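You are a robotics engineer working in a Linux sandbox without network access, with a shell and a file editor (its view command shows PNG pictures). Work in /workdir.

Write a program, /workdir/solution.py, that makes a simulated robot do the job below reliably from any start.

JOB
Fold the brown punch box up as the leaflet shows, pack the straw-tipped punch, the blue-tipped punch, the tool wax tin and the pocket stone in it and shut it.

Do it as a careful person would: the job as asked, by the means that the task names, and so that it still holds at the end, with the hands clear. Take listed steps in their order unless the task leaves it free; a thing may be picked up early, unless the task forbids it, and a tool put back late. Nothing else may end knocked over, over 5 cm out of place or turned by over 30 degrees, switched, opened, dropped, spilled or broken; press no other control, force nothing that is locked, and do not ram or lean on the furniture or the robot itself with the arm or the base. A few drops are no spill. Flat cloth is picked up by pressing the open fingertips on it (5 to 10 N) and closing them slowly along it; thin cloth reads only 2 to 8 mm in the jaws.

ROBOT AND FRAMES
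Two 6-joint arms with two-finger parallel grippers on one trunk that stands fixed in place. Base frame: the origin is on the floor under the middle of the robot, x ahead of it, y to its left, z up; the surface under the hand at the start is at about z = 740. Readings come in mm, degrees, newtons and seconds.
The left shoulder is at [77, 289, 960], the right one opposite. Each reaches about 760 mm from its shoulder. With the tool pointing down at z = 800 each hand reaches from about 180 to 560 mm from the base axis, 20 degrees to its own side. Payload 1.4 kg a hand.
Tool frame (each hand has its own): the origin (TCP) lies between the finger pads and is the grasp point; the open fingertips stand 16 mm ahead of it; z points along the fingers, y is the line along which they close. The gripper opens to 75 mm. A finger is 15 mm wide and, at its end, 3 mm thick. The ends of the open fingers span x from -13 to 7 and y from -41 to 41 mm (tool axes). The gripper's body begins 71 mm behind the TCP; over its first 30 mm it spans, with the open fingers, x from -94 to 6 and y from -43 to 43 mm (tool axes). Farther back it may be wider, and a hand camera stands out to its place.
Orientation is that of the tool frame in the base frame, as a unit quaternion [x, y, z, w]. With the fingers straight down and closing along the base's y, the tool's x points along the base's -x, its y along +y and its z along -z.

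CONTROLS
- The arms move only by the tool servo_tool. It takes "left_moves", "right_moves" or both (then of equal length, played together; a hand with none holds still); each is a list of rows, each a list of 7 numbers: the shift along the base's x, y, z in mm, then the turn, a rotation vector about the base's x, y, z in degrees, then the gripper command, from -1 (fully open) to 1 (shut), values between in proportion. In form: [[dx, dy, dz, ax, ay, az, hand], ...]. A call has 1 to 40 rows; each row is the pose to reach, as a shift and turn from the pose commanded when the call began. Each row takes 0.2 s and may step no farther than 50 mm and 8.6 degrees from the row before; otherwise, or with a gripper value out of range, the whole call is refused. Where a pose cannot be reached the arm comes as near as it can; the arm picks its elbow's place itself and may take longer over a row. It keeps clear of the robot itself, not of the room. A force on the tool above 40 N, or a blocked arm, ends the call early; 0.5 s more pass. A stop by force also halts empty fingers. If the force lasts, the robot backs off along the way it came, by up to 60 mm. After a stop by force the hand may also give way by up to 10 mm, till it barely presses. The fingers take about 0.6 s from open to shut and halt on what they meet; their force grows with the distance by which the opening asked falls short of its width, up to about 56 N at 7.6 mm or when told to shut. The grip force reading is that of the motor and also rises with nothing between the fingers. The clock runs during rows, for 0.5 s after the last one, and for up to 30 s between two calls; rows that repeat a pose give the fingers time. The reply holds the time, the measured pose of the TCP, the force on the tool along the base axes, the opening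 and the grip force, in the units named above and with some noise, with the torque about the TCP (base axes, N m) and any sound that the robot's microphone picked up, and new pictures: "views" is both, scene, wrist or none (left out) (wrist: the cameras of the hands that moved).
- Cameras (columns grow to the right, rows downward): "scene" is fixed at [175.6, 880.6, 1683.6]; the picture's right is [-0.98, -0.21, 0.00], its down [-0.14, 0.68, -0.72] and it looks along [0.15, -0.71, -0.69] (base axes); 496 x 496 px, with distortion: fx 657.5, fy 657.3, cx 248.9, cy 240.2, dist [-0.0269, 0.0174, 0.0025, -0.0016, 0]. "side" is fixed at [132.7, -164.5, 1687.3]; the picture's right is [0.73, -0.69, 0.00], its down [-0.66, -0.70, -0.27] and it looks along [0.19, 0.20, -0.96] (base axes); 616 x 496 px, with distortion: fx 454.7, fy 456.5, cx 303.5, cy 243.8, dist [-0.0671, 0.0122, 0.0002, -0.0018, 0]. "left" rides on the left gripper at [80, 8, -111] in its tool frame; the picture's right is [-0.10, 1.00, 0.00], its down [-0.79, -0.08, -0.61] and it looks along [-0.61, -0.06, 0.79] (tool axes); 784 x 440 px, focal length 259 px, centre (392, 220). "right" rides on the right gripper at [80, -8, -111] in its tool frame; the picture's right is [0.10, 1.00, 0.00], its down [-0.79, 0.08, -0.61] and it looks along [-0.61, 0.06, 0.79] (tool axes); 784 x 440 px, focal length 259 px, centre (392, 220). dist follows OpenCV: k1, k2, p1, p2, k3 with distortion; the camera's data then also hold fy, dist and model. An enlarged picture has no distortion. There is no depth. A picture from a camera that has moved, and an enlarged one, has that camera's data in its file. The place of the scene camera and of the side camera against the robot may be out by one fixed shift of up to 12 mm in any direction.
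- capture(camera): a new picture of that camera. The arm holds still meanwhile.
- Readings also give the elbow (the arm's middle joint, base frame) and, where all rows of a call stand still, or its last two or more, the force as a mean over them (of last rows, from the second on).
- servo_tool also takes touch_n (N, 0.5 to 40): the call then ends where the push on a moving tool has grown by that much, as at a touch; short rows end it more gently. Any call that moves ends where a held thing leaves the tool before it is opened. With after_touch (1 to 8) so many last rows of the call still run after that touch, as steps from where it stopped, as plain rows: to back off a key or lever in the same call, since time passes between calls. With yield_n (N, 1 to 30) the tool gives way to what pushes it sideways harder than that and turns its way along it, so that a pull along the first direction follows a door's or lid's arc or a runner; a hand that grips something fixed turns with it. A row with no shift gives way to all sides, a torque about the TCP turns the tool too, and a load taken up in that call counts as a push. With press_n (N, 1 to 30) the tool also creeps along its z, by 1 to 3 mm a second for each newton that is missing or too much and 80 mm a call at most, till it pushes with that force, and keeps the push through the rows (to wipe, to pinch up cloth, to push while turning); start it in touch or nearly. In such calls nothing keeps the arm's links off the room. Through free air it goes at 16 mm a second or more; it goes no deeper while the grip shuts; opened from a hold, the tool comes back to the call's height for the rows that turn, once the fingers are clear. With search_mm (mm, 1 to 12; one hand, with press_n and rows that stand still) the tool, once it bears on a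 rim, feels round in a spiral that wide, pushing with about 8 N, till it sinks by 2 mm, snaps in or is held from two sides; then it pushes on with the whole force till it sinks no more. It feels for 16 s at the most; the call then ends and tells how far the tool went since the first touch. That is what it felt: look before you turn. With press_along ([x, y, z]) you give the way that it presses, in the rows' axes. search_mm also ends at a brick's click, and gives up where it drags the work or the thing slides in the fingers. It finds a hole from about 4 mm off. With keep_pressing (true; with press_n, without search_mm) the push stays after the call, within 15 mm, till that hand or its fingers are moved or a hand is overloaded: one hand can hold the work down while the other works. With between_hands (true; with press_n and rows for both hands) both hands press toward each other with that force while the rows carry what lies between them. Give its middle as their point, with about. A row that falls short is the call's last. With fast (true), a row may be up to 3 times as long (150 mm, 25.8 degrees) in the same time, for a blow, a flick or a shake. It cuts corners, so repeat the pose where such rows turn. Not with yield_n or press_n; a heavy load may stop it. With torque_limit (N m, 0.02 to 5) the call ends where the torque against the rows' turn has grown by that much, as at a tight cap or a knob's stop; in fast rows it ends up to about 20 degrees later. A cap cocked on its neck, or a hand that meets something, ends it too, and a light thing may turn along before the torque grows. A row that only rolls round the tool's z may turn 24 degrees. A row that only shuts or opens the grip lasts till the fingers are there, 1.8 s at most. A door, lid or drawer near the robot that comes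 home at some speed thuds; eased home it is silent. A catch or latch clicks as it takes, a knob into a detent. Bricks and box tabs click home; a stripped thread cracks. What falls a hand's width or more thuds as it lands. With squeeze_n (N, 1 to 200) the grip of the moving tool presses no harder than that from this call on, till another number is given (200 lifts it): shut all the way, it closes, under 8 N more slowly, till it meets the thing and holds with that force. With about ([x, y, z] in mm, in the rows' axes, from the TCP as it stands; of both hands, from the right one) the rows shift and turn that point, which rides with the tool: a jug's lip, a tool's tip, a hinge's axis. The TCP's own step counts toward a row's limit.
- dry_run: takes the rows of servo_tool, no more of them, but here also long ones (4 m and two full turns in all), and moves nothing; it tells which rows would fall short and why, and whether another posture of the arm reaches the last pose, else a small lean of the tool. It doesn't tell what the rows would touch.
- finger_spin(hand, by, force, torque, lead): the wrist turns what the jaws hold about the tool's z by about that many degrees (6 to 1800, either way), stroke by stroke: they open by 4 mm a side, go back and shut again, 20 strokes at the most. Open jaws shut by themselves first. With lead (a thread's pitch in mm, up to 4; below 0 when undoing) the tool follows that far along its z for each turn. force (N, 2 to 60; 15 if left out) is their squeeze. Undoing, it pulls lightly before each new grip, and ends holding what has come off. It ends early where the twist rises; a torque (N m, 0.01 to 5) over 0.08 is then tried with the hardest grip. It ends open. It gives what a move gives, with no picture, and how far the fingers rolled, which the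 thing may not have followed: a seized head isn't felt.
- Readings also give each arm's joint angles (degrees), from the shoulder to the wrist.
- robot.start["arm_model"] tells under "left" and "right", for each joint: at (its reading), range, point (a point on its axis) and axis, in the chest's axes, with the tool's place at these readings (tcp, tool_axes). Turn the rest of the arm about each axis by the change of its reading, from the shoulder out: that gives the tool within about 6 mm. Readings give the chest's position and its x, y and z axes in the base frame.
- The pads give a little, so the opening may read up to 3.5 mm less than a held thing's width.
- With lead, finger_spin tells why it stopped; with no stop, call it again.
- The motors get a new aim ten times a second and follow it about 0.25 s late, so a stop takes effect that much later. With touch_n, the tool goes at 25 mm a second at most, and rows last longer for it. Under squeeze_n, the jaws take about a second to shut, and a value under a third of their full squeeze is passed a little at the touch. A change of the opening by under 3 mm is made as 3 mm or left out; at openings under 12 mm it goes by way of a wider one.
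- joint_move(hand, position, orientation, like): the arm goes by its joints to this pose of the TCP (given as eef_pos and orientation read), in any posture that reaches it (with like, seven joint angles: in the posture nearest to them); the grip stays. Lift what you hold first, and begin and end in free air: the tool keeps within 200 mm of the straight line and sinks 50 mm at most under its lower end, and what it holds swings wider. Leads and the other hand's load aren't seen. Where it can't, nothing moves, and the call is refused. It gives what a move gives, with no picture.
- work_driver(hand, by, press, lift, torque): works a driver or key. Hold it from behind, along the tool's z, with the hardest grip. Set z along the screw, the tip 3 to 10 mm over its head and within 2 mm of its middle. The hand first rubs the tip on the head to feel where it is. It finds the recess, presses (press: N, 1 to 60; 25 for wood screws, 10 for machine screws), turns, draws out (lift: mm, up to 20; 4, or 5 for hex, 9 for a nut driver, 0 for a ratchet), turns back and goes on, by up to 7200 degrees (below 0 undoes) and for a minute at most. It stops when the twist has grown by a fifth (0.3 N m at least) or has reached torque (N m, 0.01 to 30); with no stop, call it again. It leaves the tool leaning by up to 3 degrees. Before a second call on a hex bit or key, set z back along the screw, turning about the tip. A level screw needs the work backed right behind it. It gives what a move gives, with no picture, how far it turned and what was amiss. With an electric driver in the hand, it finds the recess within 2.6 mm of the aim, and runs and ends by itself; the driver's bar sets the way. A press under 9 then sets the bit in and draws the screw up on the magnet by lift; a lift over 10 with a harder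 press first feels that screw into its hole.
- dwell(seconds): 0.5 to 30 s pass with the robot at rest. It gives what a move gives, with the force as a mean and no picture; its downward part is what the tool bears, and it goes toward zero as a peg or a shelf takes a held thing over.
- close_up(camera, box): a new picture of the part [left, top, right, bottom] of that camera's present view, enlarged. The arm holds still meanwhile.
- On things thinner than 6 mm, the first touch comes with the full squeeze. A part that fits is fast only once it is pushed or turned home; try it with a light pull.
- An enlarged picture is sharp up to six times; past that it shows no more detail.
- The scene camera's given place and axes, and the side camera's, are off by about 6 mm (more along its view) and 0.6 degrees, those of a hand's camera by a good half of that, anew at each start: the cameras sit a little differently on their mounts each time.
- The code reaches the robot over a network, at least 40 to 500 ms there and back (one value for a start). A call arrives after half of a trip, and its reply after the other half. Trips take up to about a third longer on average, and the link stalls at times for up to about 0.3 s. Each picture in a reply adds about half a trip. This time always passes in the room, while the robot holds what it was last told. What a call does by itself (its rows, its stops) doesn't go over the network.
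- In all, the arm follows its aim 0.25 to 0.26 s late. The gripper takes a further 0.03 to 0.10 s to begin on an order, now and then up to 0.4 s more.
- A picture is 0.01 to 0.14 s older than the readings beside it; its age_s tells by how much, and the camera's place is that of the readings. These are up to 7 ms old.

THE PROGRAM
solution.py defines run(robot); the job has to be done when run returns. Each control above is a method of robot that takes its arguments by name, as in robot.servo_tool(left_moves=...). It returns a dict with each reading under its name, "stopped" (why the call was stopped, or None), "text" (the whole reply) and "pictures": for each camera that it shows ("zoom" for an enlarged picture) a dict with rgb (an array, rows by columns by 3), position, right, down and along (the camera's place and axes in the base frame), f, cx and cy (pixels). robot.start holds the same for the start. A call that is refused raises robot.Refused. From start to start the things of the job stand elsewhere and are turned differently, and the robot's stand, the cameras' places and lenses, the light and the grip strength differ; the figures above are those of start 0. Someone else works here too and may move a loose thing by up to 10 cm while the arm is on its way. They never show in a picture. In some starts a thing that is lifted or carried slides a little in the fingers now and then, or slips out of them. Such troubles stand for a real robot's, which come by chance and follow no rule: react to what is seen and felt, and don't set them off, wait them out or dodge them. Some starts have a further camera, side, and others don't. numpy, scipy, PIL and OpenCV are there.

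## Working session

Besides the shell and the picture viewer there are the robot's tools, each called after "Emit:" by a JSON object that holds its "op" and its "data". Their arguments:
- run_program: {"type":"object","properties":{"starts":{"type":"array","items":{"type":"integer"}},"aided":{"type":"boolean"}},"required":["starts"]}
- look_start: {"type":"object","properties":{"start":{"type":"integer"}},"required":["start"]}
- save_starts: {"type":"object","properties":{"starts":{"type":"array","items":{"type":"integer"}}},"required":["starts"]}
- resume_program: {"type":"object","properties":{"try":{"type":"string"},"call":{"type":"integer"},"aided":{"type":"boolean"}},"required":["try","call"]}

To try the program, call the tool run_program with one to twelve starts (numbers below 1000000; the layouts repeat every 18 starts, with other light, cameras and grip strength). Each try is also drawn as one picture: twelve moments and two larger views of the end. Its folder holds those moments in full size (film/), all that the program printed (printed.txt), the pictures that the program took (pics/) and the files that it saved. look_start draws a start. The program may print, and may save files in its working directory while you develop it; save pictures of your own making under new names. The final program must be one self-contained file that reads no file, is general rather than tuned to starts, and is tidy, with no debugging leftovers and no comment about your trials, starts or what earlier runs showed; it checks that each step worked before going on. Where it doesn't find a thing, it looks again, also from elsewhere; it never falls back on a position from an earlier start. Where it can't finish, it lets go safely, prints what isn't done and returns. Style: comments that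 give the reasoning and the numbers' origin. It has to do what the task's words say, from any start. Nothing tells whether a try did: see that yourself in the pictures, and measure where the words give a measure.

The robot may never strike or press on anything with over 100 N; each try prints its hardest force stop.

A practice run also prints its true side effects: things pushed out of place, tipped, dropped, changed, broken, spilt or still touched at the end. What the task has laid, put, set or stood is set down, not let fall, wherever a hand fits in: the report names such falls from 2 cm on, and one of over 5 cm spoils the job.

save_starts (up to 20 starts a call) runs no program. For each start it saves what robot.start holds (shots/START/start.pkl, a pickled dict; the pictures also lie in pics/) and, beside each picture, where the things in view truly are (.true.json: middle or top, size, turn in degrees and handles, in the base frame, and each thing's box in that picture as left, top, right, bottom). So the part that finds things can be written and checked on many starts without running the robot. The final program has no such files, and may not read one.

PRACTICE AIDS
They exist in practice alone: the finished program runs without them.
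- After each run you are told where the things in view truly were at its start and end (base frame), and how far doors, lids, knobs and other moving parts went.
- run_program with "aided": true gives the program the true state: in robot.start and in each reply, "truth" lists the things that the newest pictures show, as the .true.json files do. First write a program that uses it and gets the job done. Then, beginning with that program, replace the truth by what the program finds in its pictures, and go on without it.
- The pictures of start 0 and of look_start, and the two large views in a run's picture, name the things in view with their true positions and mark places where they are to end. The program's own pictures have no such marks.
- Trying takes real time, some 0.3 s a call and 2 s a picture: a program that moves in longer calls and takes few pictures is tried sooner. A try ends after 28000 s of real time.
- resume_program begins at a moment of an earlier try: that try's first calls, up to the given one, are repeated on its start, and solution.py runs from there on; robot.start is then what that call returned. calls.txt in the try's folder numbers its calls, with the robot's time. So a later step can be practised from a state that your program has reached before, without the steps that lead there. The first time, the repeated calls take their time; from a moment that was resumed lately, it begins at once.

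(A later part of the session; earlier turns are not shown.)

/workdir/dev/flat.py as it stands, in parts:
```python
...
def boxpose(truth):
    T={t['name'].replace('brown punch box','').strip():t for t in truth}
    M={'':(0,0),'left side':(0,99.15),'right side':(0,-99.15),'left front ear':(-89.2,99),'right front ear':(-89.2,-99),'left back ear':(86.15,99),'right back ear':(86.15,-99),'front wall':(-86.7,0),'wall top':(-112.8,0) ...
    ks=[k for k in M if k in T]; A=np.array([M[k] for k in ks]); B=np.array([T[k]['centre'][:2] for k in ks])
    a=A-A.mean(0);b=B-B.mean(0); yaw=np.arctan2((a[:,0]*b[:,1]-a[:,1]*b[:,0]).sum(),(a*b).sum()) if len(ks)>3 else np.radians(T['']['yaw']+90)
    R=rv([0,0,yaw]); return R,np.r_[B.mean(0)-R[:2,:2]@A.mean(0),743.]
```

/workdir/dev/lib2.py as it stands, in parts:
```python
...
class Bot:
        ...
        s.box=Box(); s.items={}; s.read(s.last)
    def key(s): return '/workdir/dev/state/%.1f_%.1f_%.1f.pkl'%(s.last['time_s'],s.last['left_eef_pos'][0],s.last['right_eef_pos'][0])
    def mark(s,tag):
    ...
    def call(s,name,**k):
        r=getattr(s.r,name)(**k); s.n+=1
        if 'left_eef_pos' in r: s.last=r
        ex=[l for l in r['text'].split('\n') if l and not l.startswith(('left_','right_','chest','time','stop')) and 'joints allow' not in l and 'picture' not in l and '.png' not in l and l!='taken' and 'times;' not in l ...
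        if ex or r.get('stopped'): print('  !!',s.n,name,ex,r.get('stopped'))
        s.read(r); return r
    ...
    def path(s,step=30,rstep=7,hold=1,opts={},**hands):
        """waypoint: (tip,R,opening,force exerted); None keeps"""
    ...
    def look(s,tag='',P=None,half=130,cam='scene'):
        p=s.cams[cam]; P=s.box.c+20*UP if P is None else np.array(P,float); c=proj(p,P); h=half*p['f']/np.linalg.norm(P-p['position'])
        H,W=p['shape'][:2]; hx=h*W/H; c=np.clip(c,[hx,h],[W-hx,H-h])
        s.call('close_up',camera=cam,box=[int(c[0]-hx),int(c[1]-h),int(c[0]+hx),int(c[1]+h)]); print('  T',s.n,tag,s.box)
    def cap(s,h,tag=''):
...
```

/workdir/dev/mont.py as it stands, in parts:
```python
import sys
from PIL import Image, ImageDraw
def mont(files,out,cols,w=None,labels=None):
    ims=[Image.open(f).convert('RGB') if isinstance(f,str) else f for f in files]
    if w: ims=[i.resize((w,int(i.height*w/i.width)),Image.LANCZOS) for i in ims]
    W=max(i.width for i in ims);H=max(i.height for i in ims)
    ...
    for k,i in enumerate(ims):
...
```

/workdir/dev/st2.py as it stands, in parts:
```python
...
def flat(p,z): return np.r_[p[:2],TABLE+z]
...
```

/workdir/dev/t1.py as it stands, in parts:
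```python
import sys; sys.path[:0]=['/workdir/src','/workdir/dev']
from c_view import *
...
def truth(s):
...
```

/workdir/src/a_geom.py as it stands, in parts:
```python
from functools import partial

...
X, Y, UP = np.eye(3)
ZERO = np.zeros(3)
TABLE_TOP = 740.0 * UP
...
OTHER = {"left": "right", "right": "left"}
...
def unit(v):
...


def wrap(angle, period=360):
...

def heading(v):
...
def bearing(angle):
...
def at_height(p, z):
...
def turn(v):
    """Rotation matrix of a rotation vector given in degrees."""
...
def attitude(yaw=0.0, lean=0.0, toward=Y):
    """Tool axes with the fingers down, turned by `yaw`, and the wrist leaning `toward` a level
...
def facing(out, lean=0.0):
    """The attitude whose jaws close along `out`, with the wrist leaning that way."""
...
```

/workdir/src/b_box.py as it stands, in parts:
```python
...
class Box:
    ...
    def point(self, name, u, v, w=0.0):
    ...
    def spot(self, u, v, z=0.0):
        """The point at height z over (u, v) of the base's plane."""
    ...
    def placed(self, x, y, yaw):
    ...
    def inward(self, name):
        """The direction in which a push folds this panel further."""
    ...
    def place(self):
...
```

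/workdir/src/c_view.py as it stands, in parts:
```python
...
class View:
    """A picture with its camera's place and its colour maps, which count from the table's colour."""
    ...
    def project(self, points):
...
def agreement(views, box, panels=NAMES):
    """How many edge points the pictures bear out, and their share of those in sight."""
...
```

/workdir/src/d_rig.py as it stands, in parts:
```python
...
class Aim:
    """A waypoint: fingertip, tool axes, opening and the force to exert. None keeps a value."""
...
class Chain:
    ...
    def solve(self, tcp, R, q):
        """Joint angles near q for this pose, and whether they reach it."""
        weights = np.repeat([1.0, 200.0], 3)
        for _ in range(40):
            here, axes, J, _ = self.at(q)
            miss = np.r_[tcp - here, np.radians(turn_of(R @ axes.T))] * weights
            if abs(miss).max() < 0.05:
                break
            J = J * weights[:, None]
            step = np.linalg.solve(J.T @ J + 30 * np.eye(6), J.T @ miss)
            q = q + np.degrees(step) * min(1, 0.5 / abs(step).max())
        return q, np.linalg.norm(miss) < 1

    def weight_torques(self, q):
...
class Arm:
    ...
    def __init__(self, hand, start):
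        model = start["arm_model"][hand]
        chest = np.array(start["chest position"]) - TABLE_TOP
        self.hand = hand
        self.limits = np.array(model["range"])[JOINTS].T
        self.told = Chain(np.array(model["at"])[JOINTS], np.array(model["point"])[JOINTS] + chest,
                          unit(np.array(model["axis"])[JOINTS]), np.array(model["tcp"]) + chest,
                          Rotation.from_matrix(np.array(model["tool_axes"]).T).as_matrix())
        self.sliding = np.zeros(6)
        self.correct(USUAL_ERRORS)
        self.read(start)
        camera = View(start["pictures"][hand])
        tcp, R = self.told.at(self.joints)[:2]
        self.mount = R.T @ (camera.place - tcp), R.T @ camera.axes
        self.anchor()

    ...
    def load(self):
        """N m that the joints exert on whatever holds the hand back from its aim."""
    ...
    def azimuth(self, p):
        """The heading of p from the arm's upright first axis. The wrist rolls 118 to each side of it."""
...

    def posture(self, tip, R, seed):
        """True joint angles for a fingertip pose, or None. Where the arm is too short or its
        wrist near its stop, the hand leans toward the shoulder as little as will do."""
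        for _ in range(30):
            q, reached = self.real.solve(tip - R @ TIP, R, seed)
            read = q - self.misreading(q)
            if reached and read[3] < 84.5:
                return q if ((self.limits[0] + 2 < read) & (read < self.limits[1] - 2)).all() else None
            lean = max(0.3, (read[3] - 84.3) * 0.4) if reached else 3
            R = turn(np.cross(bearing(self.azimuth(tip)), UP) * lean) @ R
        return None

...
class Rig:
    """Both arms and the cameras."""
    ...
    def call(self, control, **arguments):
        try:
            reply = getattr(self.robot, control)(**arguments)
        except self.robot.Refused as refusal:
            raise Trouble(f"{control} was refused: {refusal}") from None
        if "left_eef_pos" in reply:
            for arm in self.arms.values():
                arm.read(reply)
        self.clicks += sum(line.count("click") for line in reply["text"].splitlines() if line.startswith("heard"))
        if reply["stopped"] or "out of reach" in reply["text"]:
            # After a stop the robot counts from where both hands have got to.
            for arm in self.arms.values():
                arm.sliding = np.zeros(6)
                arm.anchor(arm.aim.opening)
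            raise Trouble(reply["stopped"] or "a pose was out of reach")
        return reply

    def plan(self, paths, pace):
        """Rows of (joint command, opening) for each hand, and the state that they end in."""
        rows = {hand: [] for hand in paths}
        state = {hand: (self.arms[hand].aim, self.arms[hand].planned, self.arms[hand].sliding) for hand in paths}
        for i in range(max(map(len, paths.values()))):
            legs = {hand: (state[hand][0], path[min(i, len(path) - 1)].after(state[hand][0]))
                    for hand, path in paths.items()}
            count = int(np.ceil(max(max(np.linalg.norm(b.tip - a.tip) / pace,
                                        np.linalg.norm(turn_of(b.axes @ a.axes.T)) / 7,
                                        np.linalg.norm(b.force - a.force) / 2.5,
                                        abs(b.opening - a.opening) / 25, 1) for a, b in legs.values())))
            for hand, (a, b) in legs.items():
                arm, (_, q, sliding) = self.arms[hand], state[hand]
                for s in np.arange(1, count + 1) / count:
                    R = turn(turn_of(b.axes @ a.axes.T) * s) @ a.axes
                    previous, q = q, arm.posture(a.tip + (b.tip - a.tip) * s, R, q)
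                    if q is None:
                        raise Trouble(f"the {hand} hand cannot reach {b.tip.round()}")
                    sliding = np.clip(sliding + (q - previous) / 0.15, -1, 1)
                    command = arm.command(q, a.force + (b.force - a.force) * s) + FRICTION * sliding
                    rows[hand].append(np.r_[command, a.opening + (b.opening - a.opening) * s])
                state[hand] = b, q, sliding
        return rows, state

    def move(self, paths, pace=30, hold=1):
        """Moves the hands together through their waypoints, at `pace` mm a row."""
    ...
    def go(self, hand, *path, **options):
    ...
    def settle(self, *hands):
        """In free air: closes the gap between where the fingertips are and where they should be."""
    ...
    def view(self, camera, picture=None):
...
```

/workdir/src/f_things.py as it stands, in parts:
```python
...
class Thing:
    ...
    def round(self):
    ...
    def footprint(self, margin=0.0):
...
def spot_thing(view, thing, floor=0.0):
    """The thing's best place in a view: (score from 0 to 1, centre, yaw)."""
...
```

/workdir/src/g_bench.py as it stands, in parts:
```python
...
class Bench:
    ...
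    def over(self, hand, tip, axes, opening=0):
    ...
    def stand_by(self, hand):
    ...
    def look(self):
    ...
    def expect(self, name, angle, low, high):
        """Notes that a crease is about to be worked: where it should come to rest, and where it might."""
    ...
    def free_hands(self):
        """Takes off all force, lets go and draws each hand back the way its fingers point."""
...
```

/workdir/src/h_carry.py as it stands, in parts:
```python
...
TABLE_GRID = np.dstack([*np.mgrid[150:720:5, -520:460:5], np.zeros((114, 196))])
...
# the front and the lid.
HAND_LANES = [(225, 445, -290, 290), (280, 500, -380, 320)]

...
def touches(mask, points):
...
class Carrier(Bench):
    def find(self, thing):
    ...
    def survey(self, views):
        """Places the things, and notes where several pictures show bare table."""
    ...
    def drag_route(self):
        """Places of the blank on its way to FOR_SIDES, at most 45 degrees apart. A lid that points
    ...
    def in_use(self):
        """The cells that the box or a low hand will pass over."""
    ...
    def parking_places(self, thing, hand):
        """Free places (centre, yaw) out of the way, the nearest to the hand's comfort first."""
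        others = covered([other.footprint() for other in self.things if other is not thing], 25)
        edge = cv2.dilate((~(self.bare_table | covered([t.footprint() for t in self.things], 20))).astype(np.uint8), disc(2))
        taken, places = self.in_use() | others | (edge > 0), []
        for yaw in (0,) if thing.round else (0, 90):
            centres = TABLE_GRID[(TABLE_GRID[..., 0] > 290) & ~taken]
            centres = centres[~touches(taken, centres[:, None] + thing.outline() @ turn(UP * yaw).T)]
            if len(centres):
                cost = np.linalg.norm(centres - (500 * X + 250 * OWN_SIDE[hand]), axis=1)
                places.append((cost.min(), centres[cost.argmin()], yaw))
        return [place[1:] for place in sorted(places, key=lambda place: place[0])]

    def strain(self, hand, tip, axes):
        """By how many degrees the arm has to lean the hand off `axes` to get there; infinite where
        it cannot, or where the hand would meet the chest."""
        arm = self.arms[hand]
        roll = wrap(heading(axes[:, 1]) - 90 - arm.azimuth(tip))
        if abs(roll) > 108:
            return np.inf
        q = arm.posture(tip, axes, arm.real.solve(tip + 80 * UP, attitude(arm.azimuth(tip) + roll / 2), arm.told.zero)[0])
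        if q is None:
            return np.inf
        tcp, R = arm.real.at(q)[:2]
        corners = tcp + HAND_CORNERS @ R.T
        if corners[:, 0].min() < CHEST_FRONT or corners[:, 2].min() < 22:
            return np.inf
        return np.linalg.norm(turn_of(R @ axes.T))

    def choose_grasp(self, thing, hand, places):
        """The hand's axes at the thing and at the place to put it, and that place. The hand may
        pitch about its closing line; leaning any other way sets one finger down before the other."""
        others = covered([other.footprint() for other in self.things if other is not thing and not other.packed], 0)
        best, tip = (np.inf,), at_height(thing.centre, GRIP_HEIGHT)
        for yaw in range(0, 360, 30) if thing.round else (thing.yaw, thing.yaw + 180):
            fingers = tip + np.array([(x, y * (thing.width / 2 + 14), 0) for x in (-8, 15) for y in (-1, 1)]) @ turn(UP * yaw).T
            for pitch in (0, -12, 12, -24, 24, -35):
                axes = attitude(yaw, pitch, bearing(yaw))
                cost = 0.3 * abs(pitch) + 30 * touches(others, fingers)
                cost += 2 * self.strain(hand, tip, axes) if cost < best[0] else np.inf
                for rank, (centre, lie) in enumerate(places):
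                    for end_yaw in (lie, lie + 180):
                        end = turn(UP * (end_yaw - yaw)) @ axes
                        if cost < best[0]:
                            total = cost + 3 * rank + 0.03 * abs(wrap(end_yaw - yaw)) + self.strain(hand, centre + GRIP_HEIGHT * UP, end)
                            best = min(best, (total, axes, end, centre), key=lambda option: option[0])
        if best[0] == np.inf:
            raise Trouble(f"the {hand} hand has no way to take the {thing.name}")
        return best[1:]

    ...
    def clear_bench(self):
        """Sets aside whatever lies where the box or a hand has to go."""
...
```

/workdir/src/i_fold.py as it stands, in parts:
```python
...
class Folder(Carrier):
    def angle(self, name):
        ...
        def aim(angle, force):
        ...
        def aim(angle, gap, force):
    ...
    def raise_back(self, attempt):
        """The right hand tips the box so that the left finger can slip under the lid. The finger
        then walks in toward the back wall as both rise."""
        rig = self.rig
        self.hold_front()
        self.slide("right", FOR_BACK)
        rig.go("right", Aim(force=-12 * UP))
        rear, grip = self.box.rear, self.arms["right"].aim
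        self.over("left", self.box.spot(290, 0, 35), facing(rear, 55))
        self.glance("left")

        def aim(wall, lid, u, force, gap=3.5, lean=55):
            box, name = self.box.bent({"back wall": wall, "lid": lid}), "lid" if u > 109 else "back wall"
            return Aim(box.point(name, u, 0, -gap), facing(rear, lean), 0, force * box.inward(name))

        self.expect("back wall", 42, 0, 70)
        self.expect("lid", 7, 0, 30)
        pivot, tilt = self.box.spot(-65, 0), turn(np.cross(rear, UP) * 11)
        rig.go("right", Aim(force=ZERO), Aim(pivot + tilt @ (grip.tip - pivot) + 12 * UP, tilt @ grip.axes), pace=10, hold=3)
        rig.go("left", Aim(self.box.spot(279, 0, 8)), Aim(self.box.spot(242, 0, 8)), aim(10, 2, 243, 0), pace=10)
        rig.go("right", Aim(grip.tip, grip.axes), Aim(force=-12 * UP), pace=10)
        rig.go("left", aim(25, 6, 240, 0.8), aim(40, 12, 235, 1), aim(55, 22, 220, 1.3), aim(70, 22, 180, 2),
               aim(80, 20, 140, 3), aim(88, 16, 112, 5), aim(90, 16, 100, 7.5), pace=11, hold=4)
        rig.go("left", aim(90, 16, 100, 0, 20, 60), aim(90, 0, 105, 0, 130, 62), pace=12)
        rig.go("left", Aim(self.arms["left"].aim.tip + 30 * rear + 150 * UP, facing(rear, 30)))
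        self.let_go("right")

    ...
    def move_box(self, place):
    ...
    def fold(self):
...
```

```bash
cd /workdir; cat > src/j_job.py <<'E'
from i_fold import *
# ----------------------------------------------------------------------------------------------
# Packing and shutting.
# ----------------------------------------------------------------------------------------------
class Job(Folder):
    def in_box(self, thing):
        u, v, _ = ((thing.footprint() - self.box.centre) @ turn(UP * self.box.yaw)).T
        return -62 < u.min() and u.max() < 68 and abs(v).max() < 80

    def pack_thing(self, thing, attempt):
        self.find(thing)
        u, v, _ = (thing.centre - self.box.centre) @ turn(UP * self.box.yaw)
        hand = "left" if v > 0 else "right"
        self.stand_by(OTHER[hand])

        def route(place):
            # Round the raised lid, then up just high enough to cross the 48 mm wall.
            round_lid = [Aim(self.box.spot(60, np.sign(v) * 210, 30))] * int(u > 60)
            outside = at_height(round_lid[0].tip if round_lid else thing.centre, 0) - self.box.spot(0, 0)
            outside = self.box.spot(0, 0) + unit(outside) * min(165, np.linalg.norm(outside))
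            return round_lid + [Aim(at_height(outside, 40)), Aim(at_height(outside, 64))]

        self.carry(thing, hand, [(self.box.spot(*thing.berth, CARD), self.box.yaw + 90)], route)
        score, centre, yaw = spot_thing(self.rig.view(hand), thing, CARD)
        if score > 0.3:
            thing.centre, thing.yaw = centre, yaw
            thing.packed = self.in_box(thing)

    def pack(self):
        for thing in self.things:
            self.move_box(FOR_PACKING)
            self.persist(f"packing the {thing.name}", partial(self.pack_thing, thing), lambda: thing.packed, 6)

    def shut_lid(self, attempt):
        """The left finger brings the lid over; the right one bends the flap back until its edge
        clears the front wall, and the lid goes down with flap and wings inside."""
        self.move_box(FOR_FRONT)
        rig, box, rear = self.rig, self.box, self.box.rear

        def on_lid(wall, lid, u, lean, force, forward=0, gap=3.5):
            bent = box.bent({"back wall": wall, "lid": lid})
            return Aim(bent.point("lid", u, 0, -gap), facing(rear, lean), 0, force * bent.inward("lid") - forward * rear)

        def on_flap(lid, flap, force, gap=3.5):
            bent = box.bent({"back wall": 90, "lid": lid, "flap": flap})
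            return Aim(bent.point("flap", 257, 0, -gap), facing(-rear, np.interp(flap, [56, 104], [40, 55])), 0,
                       force * bent.inward("flap"))

        wall, lid, flap = (self.angle(name) for name in ("back wall", "lid", "flap"))
        self.over("right", box.spot(-72, 0, 12), facing(-rear, 55))
        self.over("left", on_lid(wall, lid, 235, 62, 0, gap=75).tip + 30 * rear, facing(rear, 62))
        rig.go("left", on_lid(wall, lid, 215, 62, 0, gap=25), pace=15)
        self.expect("back wall", 88, 20, 95)
        self.expect("lid", 90, 0, 100)
        self.expect("flap", 85, 30, 100)
        rig.go("left", on_lid(wall, lid, 215, 62, 0), on_lid(60, 13, 205, 58, 1.2), on_lid(80, 25, 190, 52, 1.8),
               on_lid(88, 40, 180, 48, 2.5), on_lid(90, 52, 175, 42, 3), on_lid(90, 62, 175, 38, 3.3), pace=8, hold=3)
        ready = on_flap(59, flap, 0, gap=20)
        rig.go("right", Aim(box.spot(-110, 0, 60)), Aim(ready.tip - 30 * rear, ready.axes), ready, pace=15)
        rig.settle("right")
        rig.go("right", on_flap(59, flap, 1), pace=5)
        for flap, lid, push, press in ((70, 61, 3, 3), (85, 62, 4, 3), (100, 63, 5, 3), (115, 64, 5.5, 3),
                                       (116, 70, 5.5, 3.5), (112, 77, 5.5, 4), (105, 80, 5, 5)):
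            # The left finger takes up the right one's push, which would open the back wall.
            tuck = on_flap(lid, flap, push)
            rig.move({"right": [tuck], "left": [on_lid(90, lid, 175, 38, press, max(0, tuck.force @ rear - 2))]}, pace=5)
        rig.move({"right": [Aim(box.spot(-54, 0, 49), force=2 * rear)], "left": [on_lid(90, 85, 175, 38, 7, 1)]}, pace=5, hold=2)
        tip = self.arms["right"].tip
        rig.move({"right": [Aim(tip - 3 * rear, force=ZERO), Aim(tip - 30 * rear + 12 * UP)],
                  "left": [on_lid(90, 80, 175, 38, 6, 2)]}, pace=6, hold=2)
        rig.go("left", on_lid(90, 90, 175, 35, 5, 2), pace=5, hold=3)
        rig.go("left", Aim(force=ZERO), Aim(self.arms["left"].aim.tip + 60 * UP + 30 * rear), pace=8)

    def is_shut(self):
        return self.angle("back wall") > 80 and self.angle("back wall") + self.angle("lid") > 175

    def do(self):
        self.survey(self.calibrate())
        self.clear_bench()
        self.look()
        self.fold()
        self.pack()
        self.persist("shutting the lid", self.shut_lid, self.is_shut)


def run(robot):
    job = Job(robot)
    try:
        job.do()
        print("The box is folded, packed and shut.")
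    except (Unfinished, Trouble) as failure:
        job.free_hands()
        print(f"Not done: {failure}.")
E
python3 - <<'E'
s=open('/workdir/src/d_rig.py').read()
s=s.replace('''        if reply["stopped"] or "out of reach" in reply["text"]:''','''        shortfall = max(map(float, re.findall(r"short by ([\\d.]+) mm", reply["text"])), default=0)
        if reply["stopped"] or shortfall > 15:''')
open('/workdir/src/d_rig.py','w').write(s)
s=open('/workdir/src/a_geom.py').read()
s=s.replace("from functools","import re\nfrom functools")
open('/workdir/src/a_geom.py','w').write(s)
E
cat > dev/wrap.py <<'E'
"""Development harness: logs against the truth, saves views, and pickles the job for resuming."""
import sys,os,pickle,glob,time,traceback; sys.path[:0]=['/workdir/src']
import j_job,g_bench,d_rig,h_carry
from j_job import *
np.set_printoptions(suppress=True,linewidth=200,precision=1)
ALIAS={'lid flap':'flap','left lid wing':'left wing','right lid wing':'right wing'}
class D: truth=Box(); things={}; n=0; log=[]; cheat=True; aided=False; seen=set(); tilt=0; job=None; verbose=True; fresh=set()
def short(n): return ''.join(w[0] for w in n.split())
def read(r):
    if r.get('truth'): D.fresh=set()
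    for t in r.get('truth') or []:
        D.aided=True; n=t['name'].replace('brown punch box','').strip(); n=ALIAS.get(n,n)
        if n=='': D.truth=Box(np.array(t['centre'],float),wrap(t['yaw']+90),D.truth.angles); D.tilt=t['tilt']; D.fresh.add('base')
        elif n in NAMES: D.truth.angles[n]=t['now']; D.fresh.add(n)
        elif 'centre' in t: D.things[n]=t
def desc(b): return ' '.join(f'{short(n)}={a:.0f}' for n,a in b.angles.items() if abs(a)>.6)
_call=Rig.call
class Spy:
    def __init__(s,r): s.r=r; s.start=r.start; s.Refused=r.Refused
    def __getattr__(s,name):
        def f(**k):
            r=getattr(s.r,name)(**k); D.n+=1; read(r); D.last=r
            ex=[l for l in r['text'].split('\n') if l and not l.startswith(('left_','right_','chest','time','stop')) and 'joints allow' not in l and 'picture' not in l and '.png' not in l and l!='taken' and 'times;' not in l]
            if ex or r.get('stopped'): print('  !!',D.n,name,str(ex)[:260],r.get('stopped'))
            return r
        return f
def key(r): return np.array([r['time_s'],r['left_eef_pos'][0],r['right_eef_pos'][0]])
def mark(job,tag):
    job.rig.call('dwell',seconds=.5); rb=job.rig.robot; job.rig.robot=None
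    pickle.dump((job,D.truth,D.things,D.n),open('/workdir/dev/state2/%.1f_%.1f_%.1f.pkl'%tuple(key(D.last)),'wb')); job.rig.robot=rb; print('MARK',tag,'call',D.n,'t',D.last['time_s'])
def begin(robot):
    robot=Spy(robot)
    if robot.start['time_s']>0:
        f=min(glob.glob('/workdir/dev/state2/*.pkl'),key=lambda f:abs(np.array(os.path.basename(f)[:-4].split('_'),float)-key(robot.start)).sum())
        job,D.truth,D.things,D.n=pickle.load(open(f,'rb')); job.rig.robot=robot; D.aided='truth' in robot.start
    else: job=Job(robot); read(robot.start)
    D.job=job; return job
def tips(job,tag=''):
    print('   ',D.n,tag,' | '.join(f"{h[0]} {a.tip} lag {a.aim.tip-a.tip} o {a.opening}" for h,a in job.arms.items()))
def T(job,tag='',h='right'):
    job.rig.call('capture',camera=h); print('    T',D.n,tag,D.truth.place,desc(D.truth))
def zoom(job,cam='side',half=130,P=None):
    if not hasattr(job,'cams'): return
    v=job.cams[cam]; P=job.box.centre+20*UP if P is None else P; c=v.project(P); h=half*v.focal[0]/np.linalg.norm(P-v.place); H,W=v.shape; hx=h*W/H; c=np.clip(c,[hx,h],[W-hx,H-h])
    job.rig.call('close_up',camera=cam,box=[int(c[0]-hx),int(c[1]-h),int(c[0]+hx),int(c[1]+h)]); print('    Z',D.n,desc(D.truth))
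_measure=Bench.measure
def measure(self,views,reach=0):
    before,unsure=self.box,dict(self.unsure); raw=[(v.rgb,v.place.copy(),v.axes.copy(),v.table) for v in views]; t0=time.process_time()
    ok=_measure(self,views,reach); n,sh=agreement(views,self.box); who=sys._getframe(2).f_code.co_name+'/'+sys._getframe(1).f_code.co_name
    s=f'  {D.n} {who} {"ok" if ok else "FAIL"} n{n} {sh:.2f}'+(' R' if reach else '')
    if D.aided:
        tr=D.truth; err={k:self.box.angles[k]-tr.angles[k] for k in NAMES[1:]}; d=wrap(self.box.place-tr.place)
        s+=f' d{d} '+' '.join(f'{short(k)}={tr.angles[k]:.0f}{err[k]:+.0f}' for k in err if k in unsure or abs(err[k])>4)
        with open('views.pkl','ab') as f: pickle.dump((D.n,raw,before,unsure,Box(tr.centre,tr.yaw,tr.angles),who),f)
        if D.cheat and (not ok or abs(d).max()>15): self.box=Box(tr.centre-getattr(self,'off',ZERO),tr.yaw,tr.angles); self.unsure={}; ok=True; s+=' CHEAT POSE'
        elif D.cheat:
            bad={k:tr.angles[k] for k in err if abs(err[k])>8}
            if bad: self.box=self.box.bent(bad); s+=' CHEAT'
    else:
        s+=f' {self.box.place} '+' '.join(f'{short(k)}={self.box.angles[k]:.0f}' for k in unsure)
        with open('views.pkl','ab') as f: pickle.dump((D.n,raw,before,unsure,self.box,who),f)
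    print(s); return ok
Bench.measure=measure
_persist=Bench.persist
def persist(self,what,act,done,tries=4):
    def act2(attempt): mark(self,f'{what} #{attempt}'); act(attempt)
    return _persist(self,what,act2,done,tries)
Bench.persist=persist
_cal=Bench.calibrate
def calibrate(self):
    self.cams={}
    for n,p in self.rig.robot.start['pictures'].items():
        v=View(p); v.shape=v.rgb.shape[:2]; v.rgb=v.red=v.warm=v.light=v.shade=v.clear=None; self.cams[n]=v
    V=_cal(self); print('CAL',len(V),self.box.place,wrap(self.box.place-D.truth.place),*(a.errors[:6] for a in self.arms.values()))
    self.off=D.truth.centre-self.box.centre; return V
Bench.calibrate=calibrate
_carry=Carrier.carry
def carry(self,thing,hand,places,*a):
    t=D.things.get(thing.name); print('  carry',D.n,thing.name,hand,thing.centre,f'{thing.yaw:.0f}',t and (t['centre'],t['yaw']),'->',places[:1]); _carry(self,thing,hand,places,*a)
Carrier.carry=carry
def main(robot,fn):
    job=begin(robot)
    try: fn(job); print('FINISHED')
    except (Unfinished,Trouble) as e: print('FAILED',repr(e)); traceback.print_exc(limit=-3,file=sys.stdout)
    print('END',D.n,D.truth.place,desc(D.truth),'cpu',round(time.process_time()))
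E
mkdir -p dev/state2; cat > solution.py <<'E'
import sys; sys.path.insert(0,'/workdir/dev')
from wrap import *
def run(robot):
    main(robot,lambda job:job.do())
E
python3 -c "
import sys; sys.path.insert(0,'dev'); import wrap"; cat > dev/t11.py <<'E'
from t1 import *
from j_job import *
import flat
class FR:
    def __init__(s,st): s.start=st
for s in range(18):
    S=pickle.load(open(f'shots/{s}/start.pkl','rb')); T=truth(s); job=Job(FR(S)); R,t=flat.boxpose(T); job.box=Box(t,heading(R[:,0])); TT={t['name']:t for t in T}
    for th in job.things: th.centre=np.array(TT[th.name]['centre'])-TABLE_TOP; th.yaw=TT[th.name]['yaw']
    job.bare_table=(TABLE_GRID[...,0]>260)&(TABLE_GRID[...,1]>-375)&(TABLE_GRID[...,1]<(305 if s==5 else 350))&(TABLE_GRID[...,0]<(607 if s==6 else 640))
    o=f'{s} legs {len(job.drag_route())-1}'; t0=time.time()
    for th in sorted(job.things,key=lambda t:-t.centre[0]):
        hand='left' if th.centre[1]>0 else 'right'
        if not touches(job.in_use(),th.footprint()): o+=f' | {th.name[:3]} stays'
        else:
          try:
            a,e,p=job.choose_grasp(th,hand,job.parking_places(th,hand)); o+=f' | {th.name[:3]} {np.degrees(np.arccos(-a[2,2])):.0f} {p[0]:.0f},{p[1]:.0f},{heading(e[:,1])-90:.0f}'; th.centre=p; th.yaw=heading(e[:,1])-90
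          except Trouble as e: o+=f' | {th.name[:3]} NO {len(job.parking_places(th,hand))}'
    job.box=Box().placed(*FOR_PACKING); o+=' ||'
    for th in job.things:
        try: a,e,p=job.choose_grasp(th,'left' if th.centre[1]>0 else 'right',[(job.box.spot(*th.berth,3),job.box.yaw+90)]); o+=f' {np.degrees(np.arccos(-a[2,2])):.0f},{wrap(heading(e[:,1])-90):.0f}'
        except Trouble: o+=' NO'
    print(o,round(time.time()-t0,1))
E
OMP_NUM_THREADS=1 python3 dev/t11.py
```

```text
0 legs 1 | too 0 530,-250,0 | str 0 515,270,90 | blu 12 565,250,-90 | poc 0 535,-310,0 || 0,-60 12,-60 0,-60 0,-60 2.5
1 legs 7 | blu 0 515,255,-90 | poc 0 515,-250,90 | too NO 1 | str 0 565,250,90 || NO 0,-60 0,-60 0,120 10.7
2 legs 1 | blu 12 515,255,-270 | poc stays | str 0 565,250,-270 | too 0 530,-250,0 || 0,-60 0,-60 0,-60 0,120 2.1
3 legs 1 | str 0 515,270,90 | poc 0 515,-250,-270 | blu 0 565,250,-270 | too NO 1 || 0,-60 0,-60 0,120 0,120 6.4
4 legs 1 | poc 0 515,-250,-90 | str 0 515,270,-90 | too NO 1 | blu 24 565,250,-270 || 0,-60 0,-60 0,-60 0,120 5.6
5 legs 5 | blu 12 525,245,90 | too stays | poc 0 535,-335,0 | str 12 575,230,-90 || 12,-60 0,-60 0,-60 0,-60 3.5
6 legs 1 | too 0 530,-250,0 | str 0 515,270,-90 | poc 0 535,-310,0 | blu NO 1 || 0,-60 NO 0,-60 0,-60 0.8
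7 legs 1 | poc stays | str stays | too 0 530,-250,0 | blu 12 615,-115,-90 || 0,-60 0,120 0,-60 12,-60 7.0
8 legs 6 | poc 0 515,-250,-270 | too NO 1 | str 0 595,270,-270 | blu 12 615,-115,-90 || 0,-60 35,120 0,-60 0,120 8.5
9 legs 6 | str 0 515,270,-270 | poc 0 515,-250,-90 | blu 0 565,250,-270 | too NO 1 || 0,-60 0,-60 0,120 0,120 5.2
10 legs 1 | blu NO 2 | poc 0 515,-290,-90 | str 0 515,270,-90 | too NO 1 || 0,-60 NO 0,-60 0,120 5.9
11 legs 1 | poc NO 2 | too 0 530,-250,0 | str 0 515,270,-90 | blu 0 565,250,90 || 0,-60 0,-60 0,-60 NO 2.9
12 legs 1 | too stays | blu 0 515,255,90 | poc 0 515,-300,90 | str 0 565,250,-90 || NO 0,-60 0,120 0,120 3.8
13 legs 1 | poc 0 515,-250,90 | str 0 515,270,-90 | too 12 580,-250,0 | blu 0 565,250,-270 || 0,-60 0,-60 12,-60 0,120 4.2
14 legs 1 | blu 0 515,255,90 | poc 0 515,-250,90 | too NO 1 | str 0 565,250,-270 || 0,-60 0,-60 0,-60 0,120 8.6
15 legs 1 | poc stays | str 0 515,270,-90 | blu 12 565,250,-90 | too 0 530,-250,0 || 0,-60 12,-60 0,-60 24,-60 4.1
16 legs 1 | poc 0 515,-250,-90 | str 0 515,270,-90 | blu 0 565,250,90 | too NO 1 || 0,-60 0,-60 0,-60 0,120 4.5
17 legs 6 | blu 0 515,255,-270 | poc 0 515,-250,90 | too NO 1 | str 0 565,250,90 || 0,-60 0,-60 0,120 0,120 6.1
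```

```bash
cd /workdir; export OMP_NUM_THREADS=1; python3 - <<'E'
s=open('/workdir/src/h_carry.py').read()
s=s.replace("[(225, 445, -290, 290), (280, 500, -380, 320)]","[(305, 445, -280, 280), (360, 497, -370, 315)]")
s=s.replace('''                cost = np.linalg.norm(centres - (500 * X + 250 * OWN_SIDE[hand]), axis=1)
''','''                stretch = np.linalg.norm((centres - self.arms[hand].real.points[0])[:, :2], axis=1)
                cost = np.linalg.norm(centres - thing.centre, axis=1) + 3 * np.maximum(0, abs(stretch - 375) - 95)
''')
s=s.replace("(TABLE_GRID[..., 0] > 290) & ~taken","(TABLE_GRID[..., 0] > 270) & (TABLE_GRID @ OWN_SIDE[hand] > 100) & ~taken")
s=s.replace('the nearest to the hand\'s comfort first','near by and within easy reach')
s=s.replace("for end_yaw in (lie, lie + 180):","for end_yaw in (yaw, lie, lie + 180)[not thing.round or len(places) == 1 and centre[2] > 0:]:")
open('/workdir/src/h_carry.py','w').write(s)
E
cat > dev/t12.py <<'E'
from t1 import *
from j_job import *
class FR:
    def __init__(s,st): s.start=st
S=pickle.load(open(f'shots/1/start.pkl','rb')); job=Job(FR(S)); a=job.arms['right']; print(a.told.zero,a.limits)
for p in ((355,-375,3),(580,-250,3),(250,-260,3),(630,-150,3)):
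  p=vec(*p)
  for yaw in (0,60,-60):
    for pitch in (0,-24,24):
        ax=attitude(yaw,pitch,bearing(yaw)); seed=a.real.solve(p+80*UP,attitude(a.azimuth(p)),a.told.zero); q=a.posture(p,ax,seed[0]); print(p,yaw,pitch,seed[1],q,job.strain('right',p,ax))
E
python3 dev/t12.py
```

```text
[26.6  8.5 89.4 81.7 89.7 26.8] [[-148.  -88.    2.  -88.    2. -118.]
 [ 173.  118.  175.   88.  178.  118.]]
[ 355. -375.    3.] 0 0 True [-12.5  35.6 114.2  31.2  90.2 -12.5] 0.002524428900651051
[ 355. -375.    3.] 0 -24 True [-16.   20.7 141.8  -4.7  83.8 -14.8] 5.407144546285057e-05
[ 355. -375.    3.] 0 24 True [-10.4  57.8  82.2  64.6  94.4  -9.4] 0.00045729091133877686
[ 355. -375.    3.] 60 0 True [ -6.6  31.3 122.1  27.7  90.1 -66.6] 5.1637774856224404e-05
[ 355. -375.    3.] 60 -24 True [-20.5  26.6 129.4  20.8  66.7 -79.7] 3.945136223718281e-05
[ 355. -375.    3.] 60 24 True [  3.9  44.9 107.9  42.2 109.7 -53.6] 3.929940710136074e-05
[ 355. -375.    3.] -60 0 True [-19.7  33.9 117.2  29.8  90.3  40.3] 0.0012768676612493063
[ 355. -375.    3.] -60 -24 True [ -9.4  22.8 137.    5.4 108.5  48. ] 0.005587777387038175
[ 355. -375.    3.] -60 24 True [-26.4  52.6  92.4  56.2  77.4  31.4] 0.007490182336152181
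[ 580. -250.    3.] 0 0 False None inf
[ 580. -250.    3.] 0 -24 False None inf
[ 580. -250.    3.] 0 24 False None inf
[ 580. -250.    3.] 60 0 False None inf
[ 580. -250.    3.] 60 -24 False None inf
[ 580. -250.    3.] 60 24 False [ 15.5  88.9  13.7  75.4 109.9 -41.5] 21.04111760996311
[ 580. -250.    3.] -60 0 False [ 1.1 78.6 30.  69.4 89.8 61.1] inf
[ 580. -250.    3.] -60 -24 False None inf
[ 580. -250.    3.] -60 24 False None 17.999686600480537
[ 250. -260.    3.] 0 0 True [  9.7  19.1 142.9  19.   89.8   9.7] inf
[ 250. -260.    3.] 0 -24 True [ 14.3   2.4 167.4 -12.2  95.5  13.2] inf
[ 250. -260.    3.] 0 24 True [  7.5  40.9 117.8  46.1  86.8   6.8] 0.0002800402110921157
[ 250. -260.    3.] 60 0 True [ 20.3  17.2 145.7  18.   89.7 -39.7] inf
[ 250. -260.    3.] 60 -24 True [  3.6   5.5 161.9  -0.3  70.1 -54. ] inf
[ 250. -260.    3.] 60 24 True [ 29.4  37.  125.2  39.6 101.5 -28.5] 8.102810037954629e-05
[ 250. -260.    3.] -60 0 True [  0.4  15.1 149.   16.8  90.   60.4] inf
[ 250. -260.    3.] -60 -24 True [ 21.7   9.4 156.   11.9 113.4  80.9] inf
[ 250. -260.    3.] -60 24 True [-13.6  32.6 134.2  31.2  73.1  43.9] 2.853102717067196e-05
[ 630. -150.    3.] 0 0 False None inf
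[ 630. -150.    3.] 0 -24 False None inf
[ 630. -150.    3.] 0 24 False None inf
[ 630. -150.    3.] 60 0 False None inf
[ 630. -150.    3.] 60 -24 False None inf
[ 630. -150.    3.] 60 24 False [ 23.2  79.9  32.8  46.3 109.8 -34.3] inf
[ 630. -150.    3.] -60 0 False [10.3 87.3 13.7 64.8 88.7 70.5] 15.204205641715761
[ 630. -150.    3.] -60 -24 False [ 18.1  87.8  12.2  66.7 113.7  77. ] 9.014944636200802
[ 630. -150.    3.] -60 24 False None inf
```

```bash
cd /workdir; export OMP_NUM_THREADS=1; python3 - <<'E'
s=open('/workdir/src/d_rig.py').read()
s=s.replace('''            q = q + np.degrees(step) * min(1, 0.5 / abs(step).max())
''','''            q = q + np.degrees(step) * min(1, 0.5 / abs(step).max())
            q[2] = max(q[2], 12)  # the elbow must not flip over
''').replace("for _ in range(40):\n            here, axes","for _ in range(15):\n            here, axes")
s=s.replace('''            if reached and read[3] < 84.5:''','''            reached &= read[2] > 28
            if reached and read[3] < 84.5:''')
s=s.replace('''    def posture(self, tip, R, seed):''','''    def rough_posture(self, tip, yaw):
        """A half stretched arm, turned toward the tip, with the hand pointing down at this yaw."""
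        azimuth = self.azimuth(tip)
        return np.array([azimuth * self.told.axes[0, 2], 50, 90, 50, 90, wrap(yaw - azimuth) * np.sign(self.told.axes[5, 2])])

    def posture(self, tip, R, seed):''')
open('/workdir/src/d_rig.py','w').write(s)
s=open('/workdir/src/h_carry.py').read()
i=s.index("        roll = wrap(heading(axes[:, 1])"); j=s.index("        if q is None:\n            return np.inf")
s=s[:i]+'''        seed = arm.rough_posture(tip, heading(axes[:, 1]) - 90)
        q = arm.posture(tip, axes, seed) if abs(seed[5]) < 108 else None
'''+s[j:]
s=s.replace("for end_yaw in (yaw, lie, lie + 180)[not thing.round or len(places) == 1 and centre[2] > 0:]:","for end_yaw in (yaw,) if lie is None else (lie, lie + 180):")
s=s.replace("places.append((cost.min(), centres[cost.argmin()], yaw))","places.append((cost.min(), centres[cost.argmin()], None if thing.round else yaw))")
open('/workdir/src/h_carry.py','w').write(s)
E
python3 dev/t11.py
```

```text
0 legs 1 | too 0 520,-205,-90 | str 0 510,270,90 | blu 0 290,235,-90 | poc 0 340,-315,-270 || 0,-60 0,-60 0,-60 0,-60 0.6
1 legs 7 | blu 0 510,255,-90 | poc 0 510,-250,90 | too 0 330,-345,0 | str 0 560,275,90 || 0,-60 0,-60 0,-60 0,-60 1.0
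2 legs 1 | blu 35 525,245,-270 | poc stays | str 0 575,215,-270 | too 0 520,-290,90 || 12,-60 0,-60 0,-60 0,120 0.9
3 legs 1 | str 0 510,270,90 | poc 0 510,-220,-270 | blu 0 290,235,-90 | too 0 330,-310,30 || 0,-60 0,-60 0,-60 0,-60 0.5
4 legs 1 | poc 0 510,-260,-90 | str 0 510,270,-90 | too 0 330,-310,-90 | blu 24 290,235,-270 || 0,-60 0,-60 0,-60 0,-60 0.7
5 legs 5 | blu 12 525,245,90 | too stays | poc 0 530,-345,0 | str 0 575,215,90 || 12,-60 0,-60 0,-60 0,-60 0.9
6 legs 1 | too 0 520,-205,90 | str 0 510,270,-90 | poc 0 345,-315,-90 | blu NO 1 || 0,-60 NO 0,-60 0,-60 0.7
7 legs 1 | poc stays | str stays | too 0 520,-205,90 | blu 0 545,295,0 || 0,-60 0,-60 0,-60 35,-60 0.9
8 legs 6 | poc 0 520,-230,-270 | too 0 330,-310,90 | str stays | blu 12 575,285,-90 || 0,-60 0,-60 0,-60 0,-60 0.9
9 legs 6 | str 0 510,270,-90 | poc 0 510,-240,-90 | blu 0 290,275,-270 | too 0 330,-310,90 || 0,-60 0,-60 0,-60 0,-60 0.9
10 legs 1 | blu 24 525,245,-90 | poc 0 510,-300,-90 | str 0 290,250,-90 | too stays || 0,-60 0,-60 0,-60 0,120 0.5
11 legs 1 | poc 24 520,-210,90 | too 0 520,-300,90 | str 0 510,270,-90 | blu 0 290,285,90 || 0,-60 0,-60 0,-60 0,-60 0.8
12 legs 1 | too stays | blu 0 525,245,90 | poc 0 510,-295,-90 | str 0 290,250,-90 || 0,-60 0,-60 0,-60 0,120 0.5
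13 legs 1 | poc 0 510,-220,90 | str 0 525,255,-90 | too 0 520,-300,90 | blu 0 290,235,-270 || 0,-60 0,-60 0,-60 0,-60 0.6
14 legs 1 | blu 0 510,285,90 | poc 0 510,-220,90 | too 0 330,-340,0 | str stays || 0,-60 0,-60 0,-60 0,-60 0.6
15 legs 1 | poc stays | str 0 510,270,-90 | blu 0 290,235,-90 | too stays || 0,-60 0,-60 0,120 24,-60 0.6
16 legs 1 | poc 0 510,-220,-90 | str 0 510,270,-90 | blu stays | too 0 330,-310,90 || 0,-60 0,-60 0,-60 0,-60 0.5
17 legs 6 | blu 0 510,305,-270 | poc 0 340,-315,90 | too 0 520,-220,90 | str 0 560,270,90 || 0,-60 0,-60 0,-60 0,-60 0.9
```

```bash
cd /workdir; export OMP_NUM_THREADS=1; python3 - <<'E'
s=open('/workdir/src/h_carry.py').read()
s=s.replace('''            for pitch in (0, -12, 12, -24, 24, -35):
                axes = attitude(yaw, pitch, bearing(yaw))
                cost = 0.3 * abs(pitch) + 30 * touches(others, fingers)
''','''            for lean, toward in [(pitch, bearing(yaw)) for pitch in (0, -12, 12, -24, 24, -35)] + [(15, X), (28, X)]:
                axes = attitude(yaw, lean, toward)
                cost = 0.3 * abs(lean) + 2 * np.degrees(abs(axes[2, 1])) + 30 * touches(others, fingers)
''')
open('/workdir/src/h_carry.py','w').write(s)
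E
python3 dev/t11.py | grep -n "^6\|NO"
```

```text
7:6 legs 1 | too 0 520,-205,90 | str 0 510,270,-90 | poc 0 345,-315,-90 | blu 28 290,255,87 || 0,-60 0,-60 0,-60 0,-60 0.6
```

Emit:
{"op": "run_program", "data": {"starts": [13], "aided": true}}

```text
start 13: the program ran to its end; ended at 643 s after 354 calls; force stops 0; side effects: none; picture: runs/060_start13/film.png
truly, at the start (base frame, mm): brown punch box middle [360.0, -50.0, 741.0], turned -93.0 degrees; straw-tipped punch middle [471.0, 128.0, 749.0], turned -31.0 degrees; brown punch box inside top [361.0, -50.0, 743.0], turned -93.0 degrees; blue-tipped punch middle [395.0, 243.0, 748.0], turned -146.0 degrees; tool wax tin middle [406.0, -231.0, 749.0], turned -53.0 degrees; pocket stone middle [499.0, -212.0, 748.0], turned -100.0 degrees; brown punch box right side middle [354.0, -149.0, 741.0], turned to -0.0 degrees (shut 90.0, open 0.0); brown punch box left front ear middle [276.0, 54.0, 741.0], turned to -0.0 degrees (shut 90.0, open 0.0); brown punch box left side middle [365.0, 49.0, 741.0], turned to -0.0 degrees (shut 90.0, open 0.0); brown punch box right back ear middle [440.0, -154.0, 741.0], turned to 0.0 degrees (shut 90.0, open 0.0); brown punch box right front ear middle [265.0, -144.0, 741.0], turned to -0.0 degrees (shut 90.0, open 0.0); brown punch box left back ear middle [451.0, 44.0, 741.0], turned to 0.0 degrees (shut 90.0, open 0.0); brown punch box front wall middle [273.0, -45.0, 741.0], turned to -0.0 degrees (shut 90.0, open 0.0); brown punch box back wall middle [446.0, -55.0, 741.0], turned to -0.0 degrees (shut 90.0, open 0.0); brown punch box wall top middle [247.0, -44.0, 741.0], turned to -0.0 degrees (shut 90.0, open 0.0); brown punch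 box inner wall middle [222.0, -42.0, 741.0], turned to -0.0 degrees (shut 90.0, open 0.0)
truly, at the end (base frame, mm): brown punch box middle [399.0, -44.0, 741.0], turned 6.0 degrees; straw-tipped punch middle [527.0, 249.0, 749.0], turned -91.0 degrees; brown punch box inside top [399.0, -43.0, 743.0], turned 6.0 degrees; blue-tipped punch middle [398.0, 330.0, 748.0], turned 179.0 degrees; tool wax tin middle [328.0, -313.0, 749.0], turned -52.0 degrees; pocket stone middle [509.0, -222.0, 748.0], turned -90.0 degrees; brown punch box left front ear middle [358.0, -113.0, 763.0], turned to 83.0 degrees (shut 90.0, open 0.0); brown punch box inner wall middle [413.0, -182.0, 742.0], turned to 0.0 degrees (shut 90.0, open 0.0); brown punch box wall top middle [411.0, -156.0, 742.0], turned to 0.2 degrees (shut 90.0, open 0.0); brown punch box lid middle [382.0, 123.0, 742.0], turned to 0.0 degrees (shut 90.0, open 0.0); brown punch box front wall middle [408.0, -131.0, 742.0], turned to 0.1 degrees (shut 90.0, open 0.0); brown punch box right front ear middle [459.0, -103.0, 770.0], turned to 81.9 degrees (shut 90.0, open 0.0); brown punch box right lid wing middle [470.0, 135.0, 742.0], turned to 0.0 degrees (shut 90.0, open 0.0); brown punch box right back ear middle [450.0, 30.0, 769.0], turned to 70.6 degrees (shut 90.0, open 0.0); brown punch box lid flap middle [374.0, 200.0, 742.0], turned to 0.0 degrees (shut 90.0, open 0.0); brown punch box back wall middle [390.0, 42.0, 741.0], turned to 0.0 degrees (shut 90.0, open 0.0)
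truly, parts that move: brown punch box right side turns from 90 (shut) to 0 (open) degrees: -0 at the start, -0 to 159.2 on the way, 77 at the end; brown punch box left front ear turns from 90 (shut) to 0 (open) degrees: -0 at the start, -71.8 to 147.7 on the way, 83 at the end; brown punch box left side turns from 90 (shut) to 0 (open) degrees: -0 at the start, -0 to 158.7 on the way, 92 at the end; brown punch box right back ear turns from 90 (shut) to 0 (open) degrees: 0 at the start, -73.2 to 157.3 on the way, 70.6 at the end; brown punch box right front ear turns from 90 (shut) to 0 (open) degrees: -0 at the start, -73.3 to 146.3 on the way, 81.9 at the end; brown punch box left back ear turns from 90 (shut) to 0 (open) degrees: 0 at the start, -71.8 to 167.2 on the way, 94.3 at the end; brown punch box front wall turns from 90 (shut) to 0 (open) degrees: -0 at the start, -0 to 1.1 on the way, 0.1 at the end; brown punch box back wall turns from 90 (shut) to 0 (open) degrees: -0 at the start, -0.8 to 0.9 on the way, 0 at the end
.89 d[-2.5  0.9  0.8] ls=82+5 lbe=94+1
MARK folding the front ears #0 call 266 t 460.4
  268 pin/glance ok n303 0.92 d[-3.2 -0.9  0.6] ls=82+4
  271 push_ear/glance ok n239 0.82 d[ 1.3 -1.   0.6] ls=82+8
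  277 push_ear/glance ok n202 0.81 d[-0.9  2.3  0.6] rfe=82-2
  287 persist/look ok n623 0.86 d[-1.3  0.9  0.7] ls=82+4 lfe=83-5
MARK squaring the sides #0 call 288 t 519.6
  291 pin/glance ok n223 0.82 d[-2.1  0.5  0.7] ls=82+4 lfe=83-7
  !! 297 servo_tool ['the left forearm leant on something, up to 9 N'] None
  306 persist/look ok n652 0.88 d[-1.4 -0.4  0.7] ls=92+4 lfe=83-5 rs=83+0 rbe=71+17 CHEAT
MARK squaring the sides #1 call 307 t 557.2
  311 pin/glance ok n234 0.90 d[-1.5  1.2  0.9] lfe=83-6
  !! 313 servo_tool ['the left forearm leant on something, up to 6 N'] None
  !! 316 servo_tool ['right hand out of reach, approached as far as the arm can: row 4 (row 4: the arm would meet the other arm; short by 6.0 mm and 0.0 degrees)'] None
  !! 317 servo_tool ['the left forearm leant on something, up to 8 N'] None
  323 persist/look ok n667 0.91 d[-2.2  0.2  0.7] lfe=83-6 rs=78+1
MARK squaring the sides #2 call 324 t 587.9
  327 pin/glance ok n236 0.93 d[-2.2  1.3  0.8] lfe=83-6
  !! 329 servo_tool ['the left forearm leant on something, up to 6 N'] None
  !! 333 servo_tool ['the left forearm leant on something, up to 6 N'] None
  339 persist/look ok n582 0.88 d[-2.4  0.3  0.9] rs=78+0
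MARK squaring the sides #3 call 340 t 618.6
  343 pin/glance ok n216 0.89 d[-1.8  1.8  1. ] 
  !! 345 servo_tool ['the left forearm leant on something, up to 10 N'] stopped in row 19 (left hand): the arm was blocked (hand on something outside); the commanded pose is now the measured one
squaring the sides: stopped in row 19 (left hand): the arm was blocked (hand on something outside); the commanded pose is now the measured one; trying again
  354 persist/look ok n546 0.86 d[-1.1  1.   0.5] 
FAILED Unfinished('squaring the sides')
Traceback (most recent call last):
  File "/workdir/src/i_fold.py", line 298, in fold
    self.persist("squaring the sides", self.square_sides, lambda: not self.open_sides())
    ~~~~~~~~~~~~^^^^^^^^^^^^^^^^^^^^^^^^^^^^^^^^^^^^^^^^^^^^^^^^^^^^^^^^^^^^^^^^^^^^^^^^
  File "/workdir/dev/wrap.py", line 67, in persist
    return _persist(self,what,act2,done,tries)
  File "/workdir/src/g_bench.py", line 101, in persist
    raise Unfinished(what)
g_bench.Unfinished: squaring the sides
END 354 [399. -44.  96.] ls=92 lfe=83 lbe=94 rs=77 rfe=82 rbe=71 cpu 54
```

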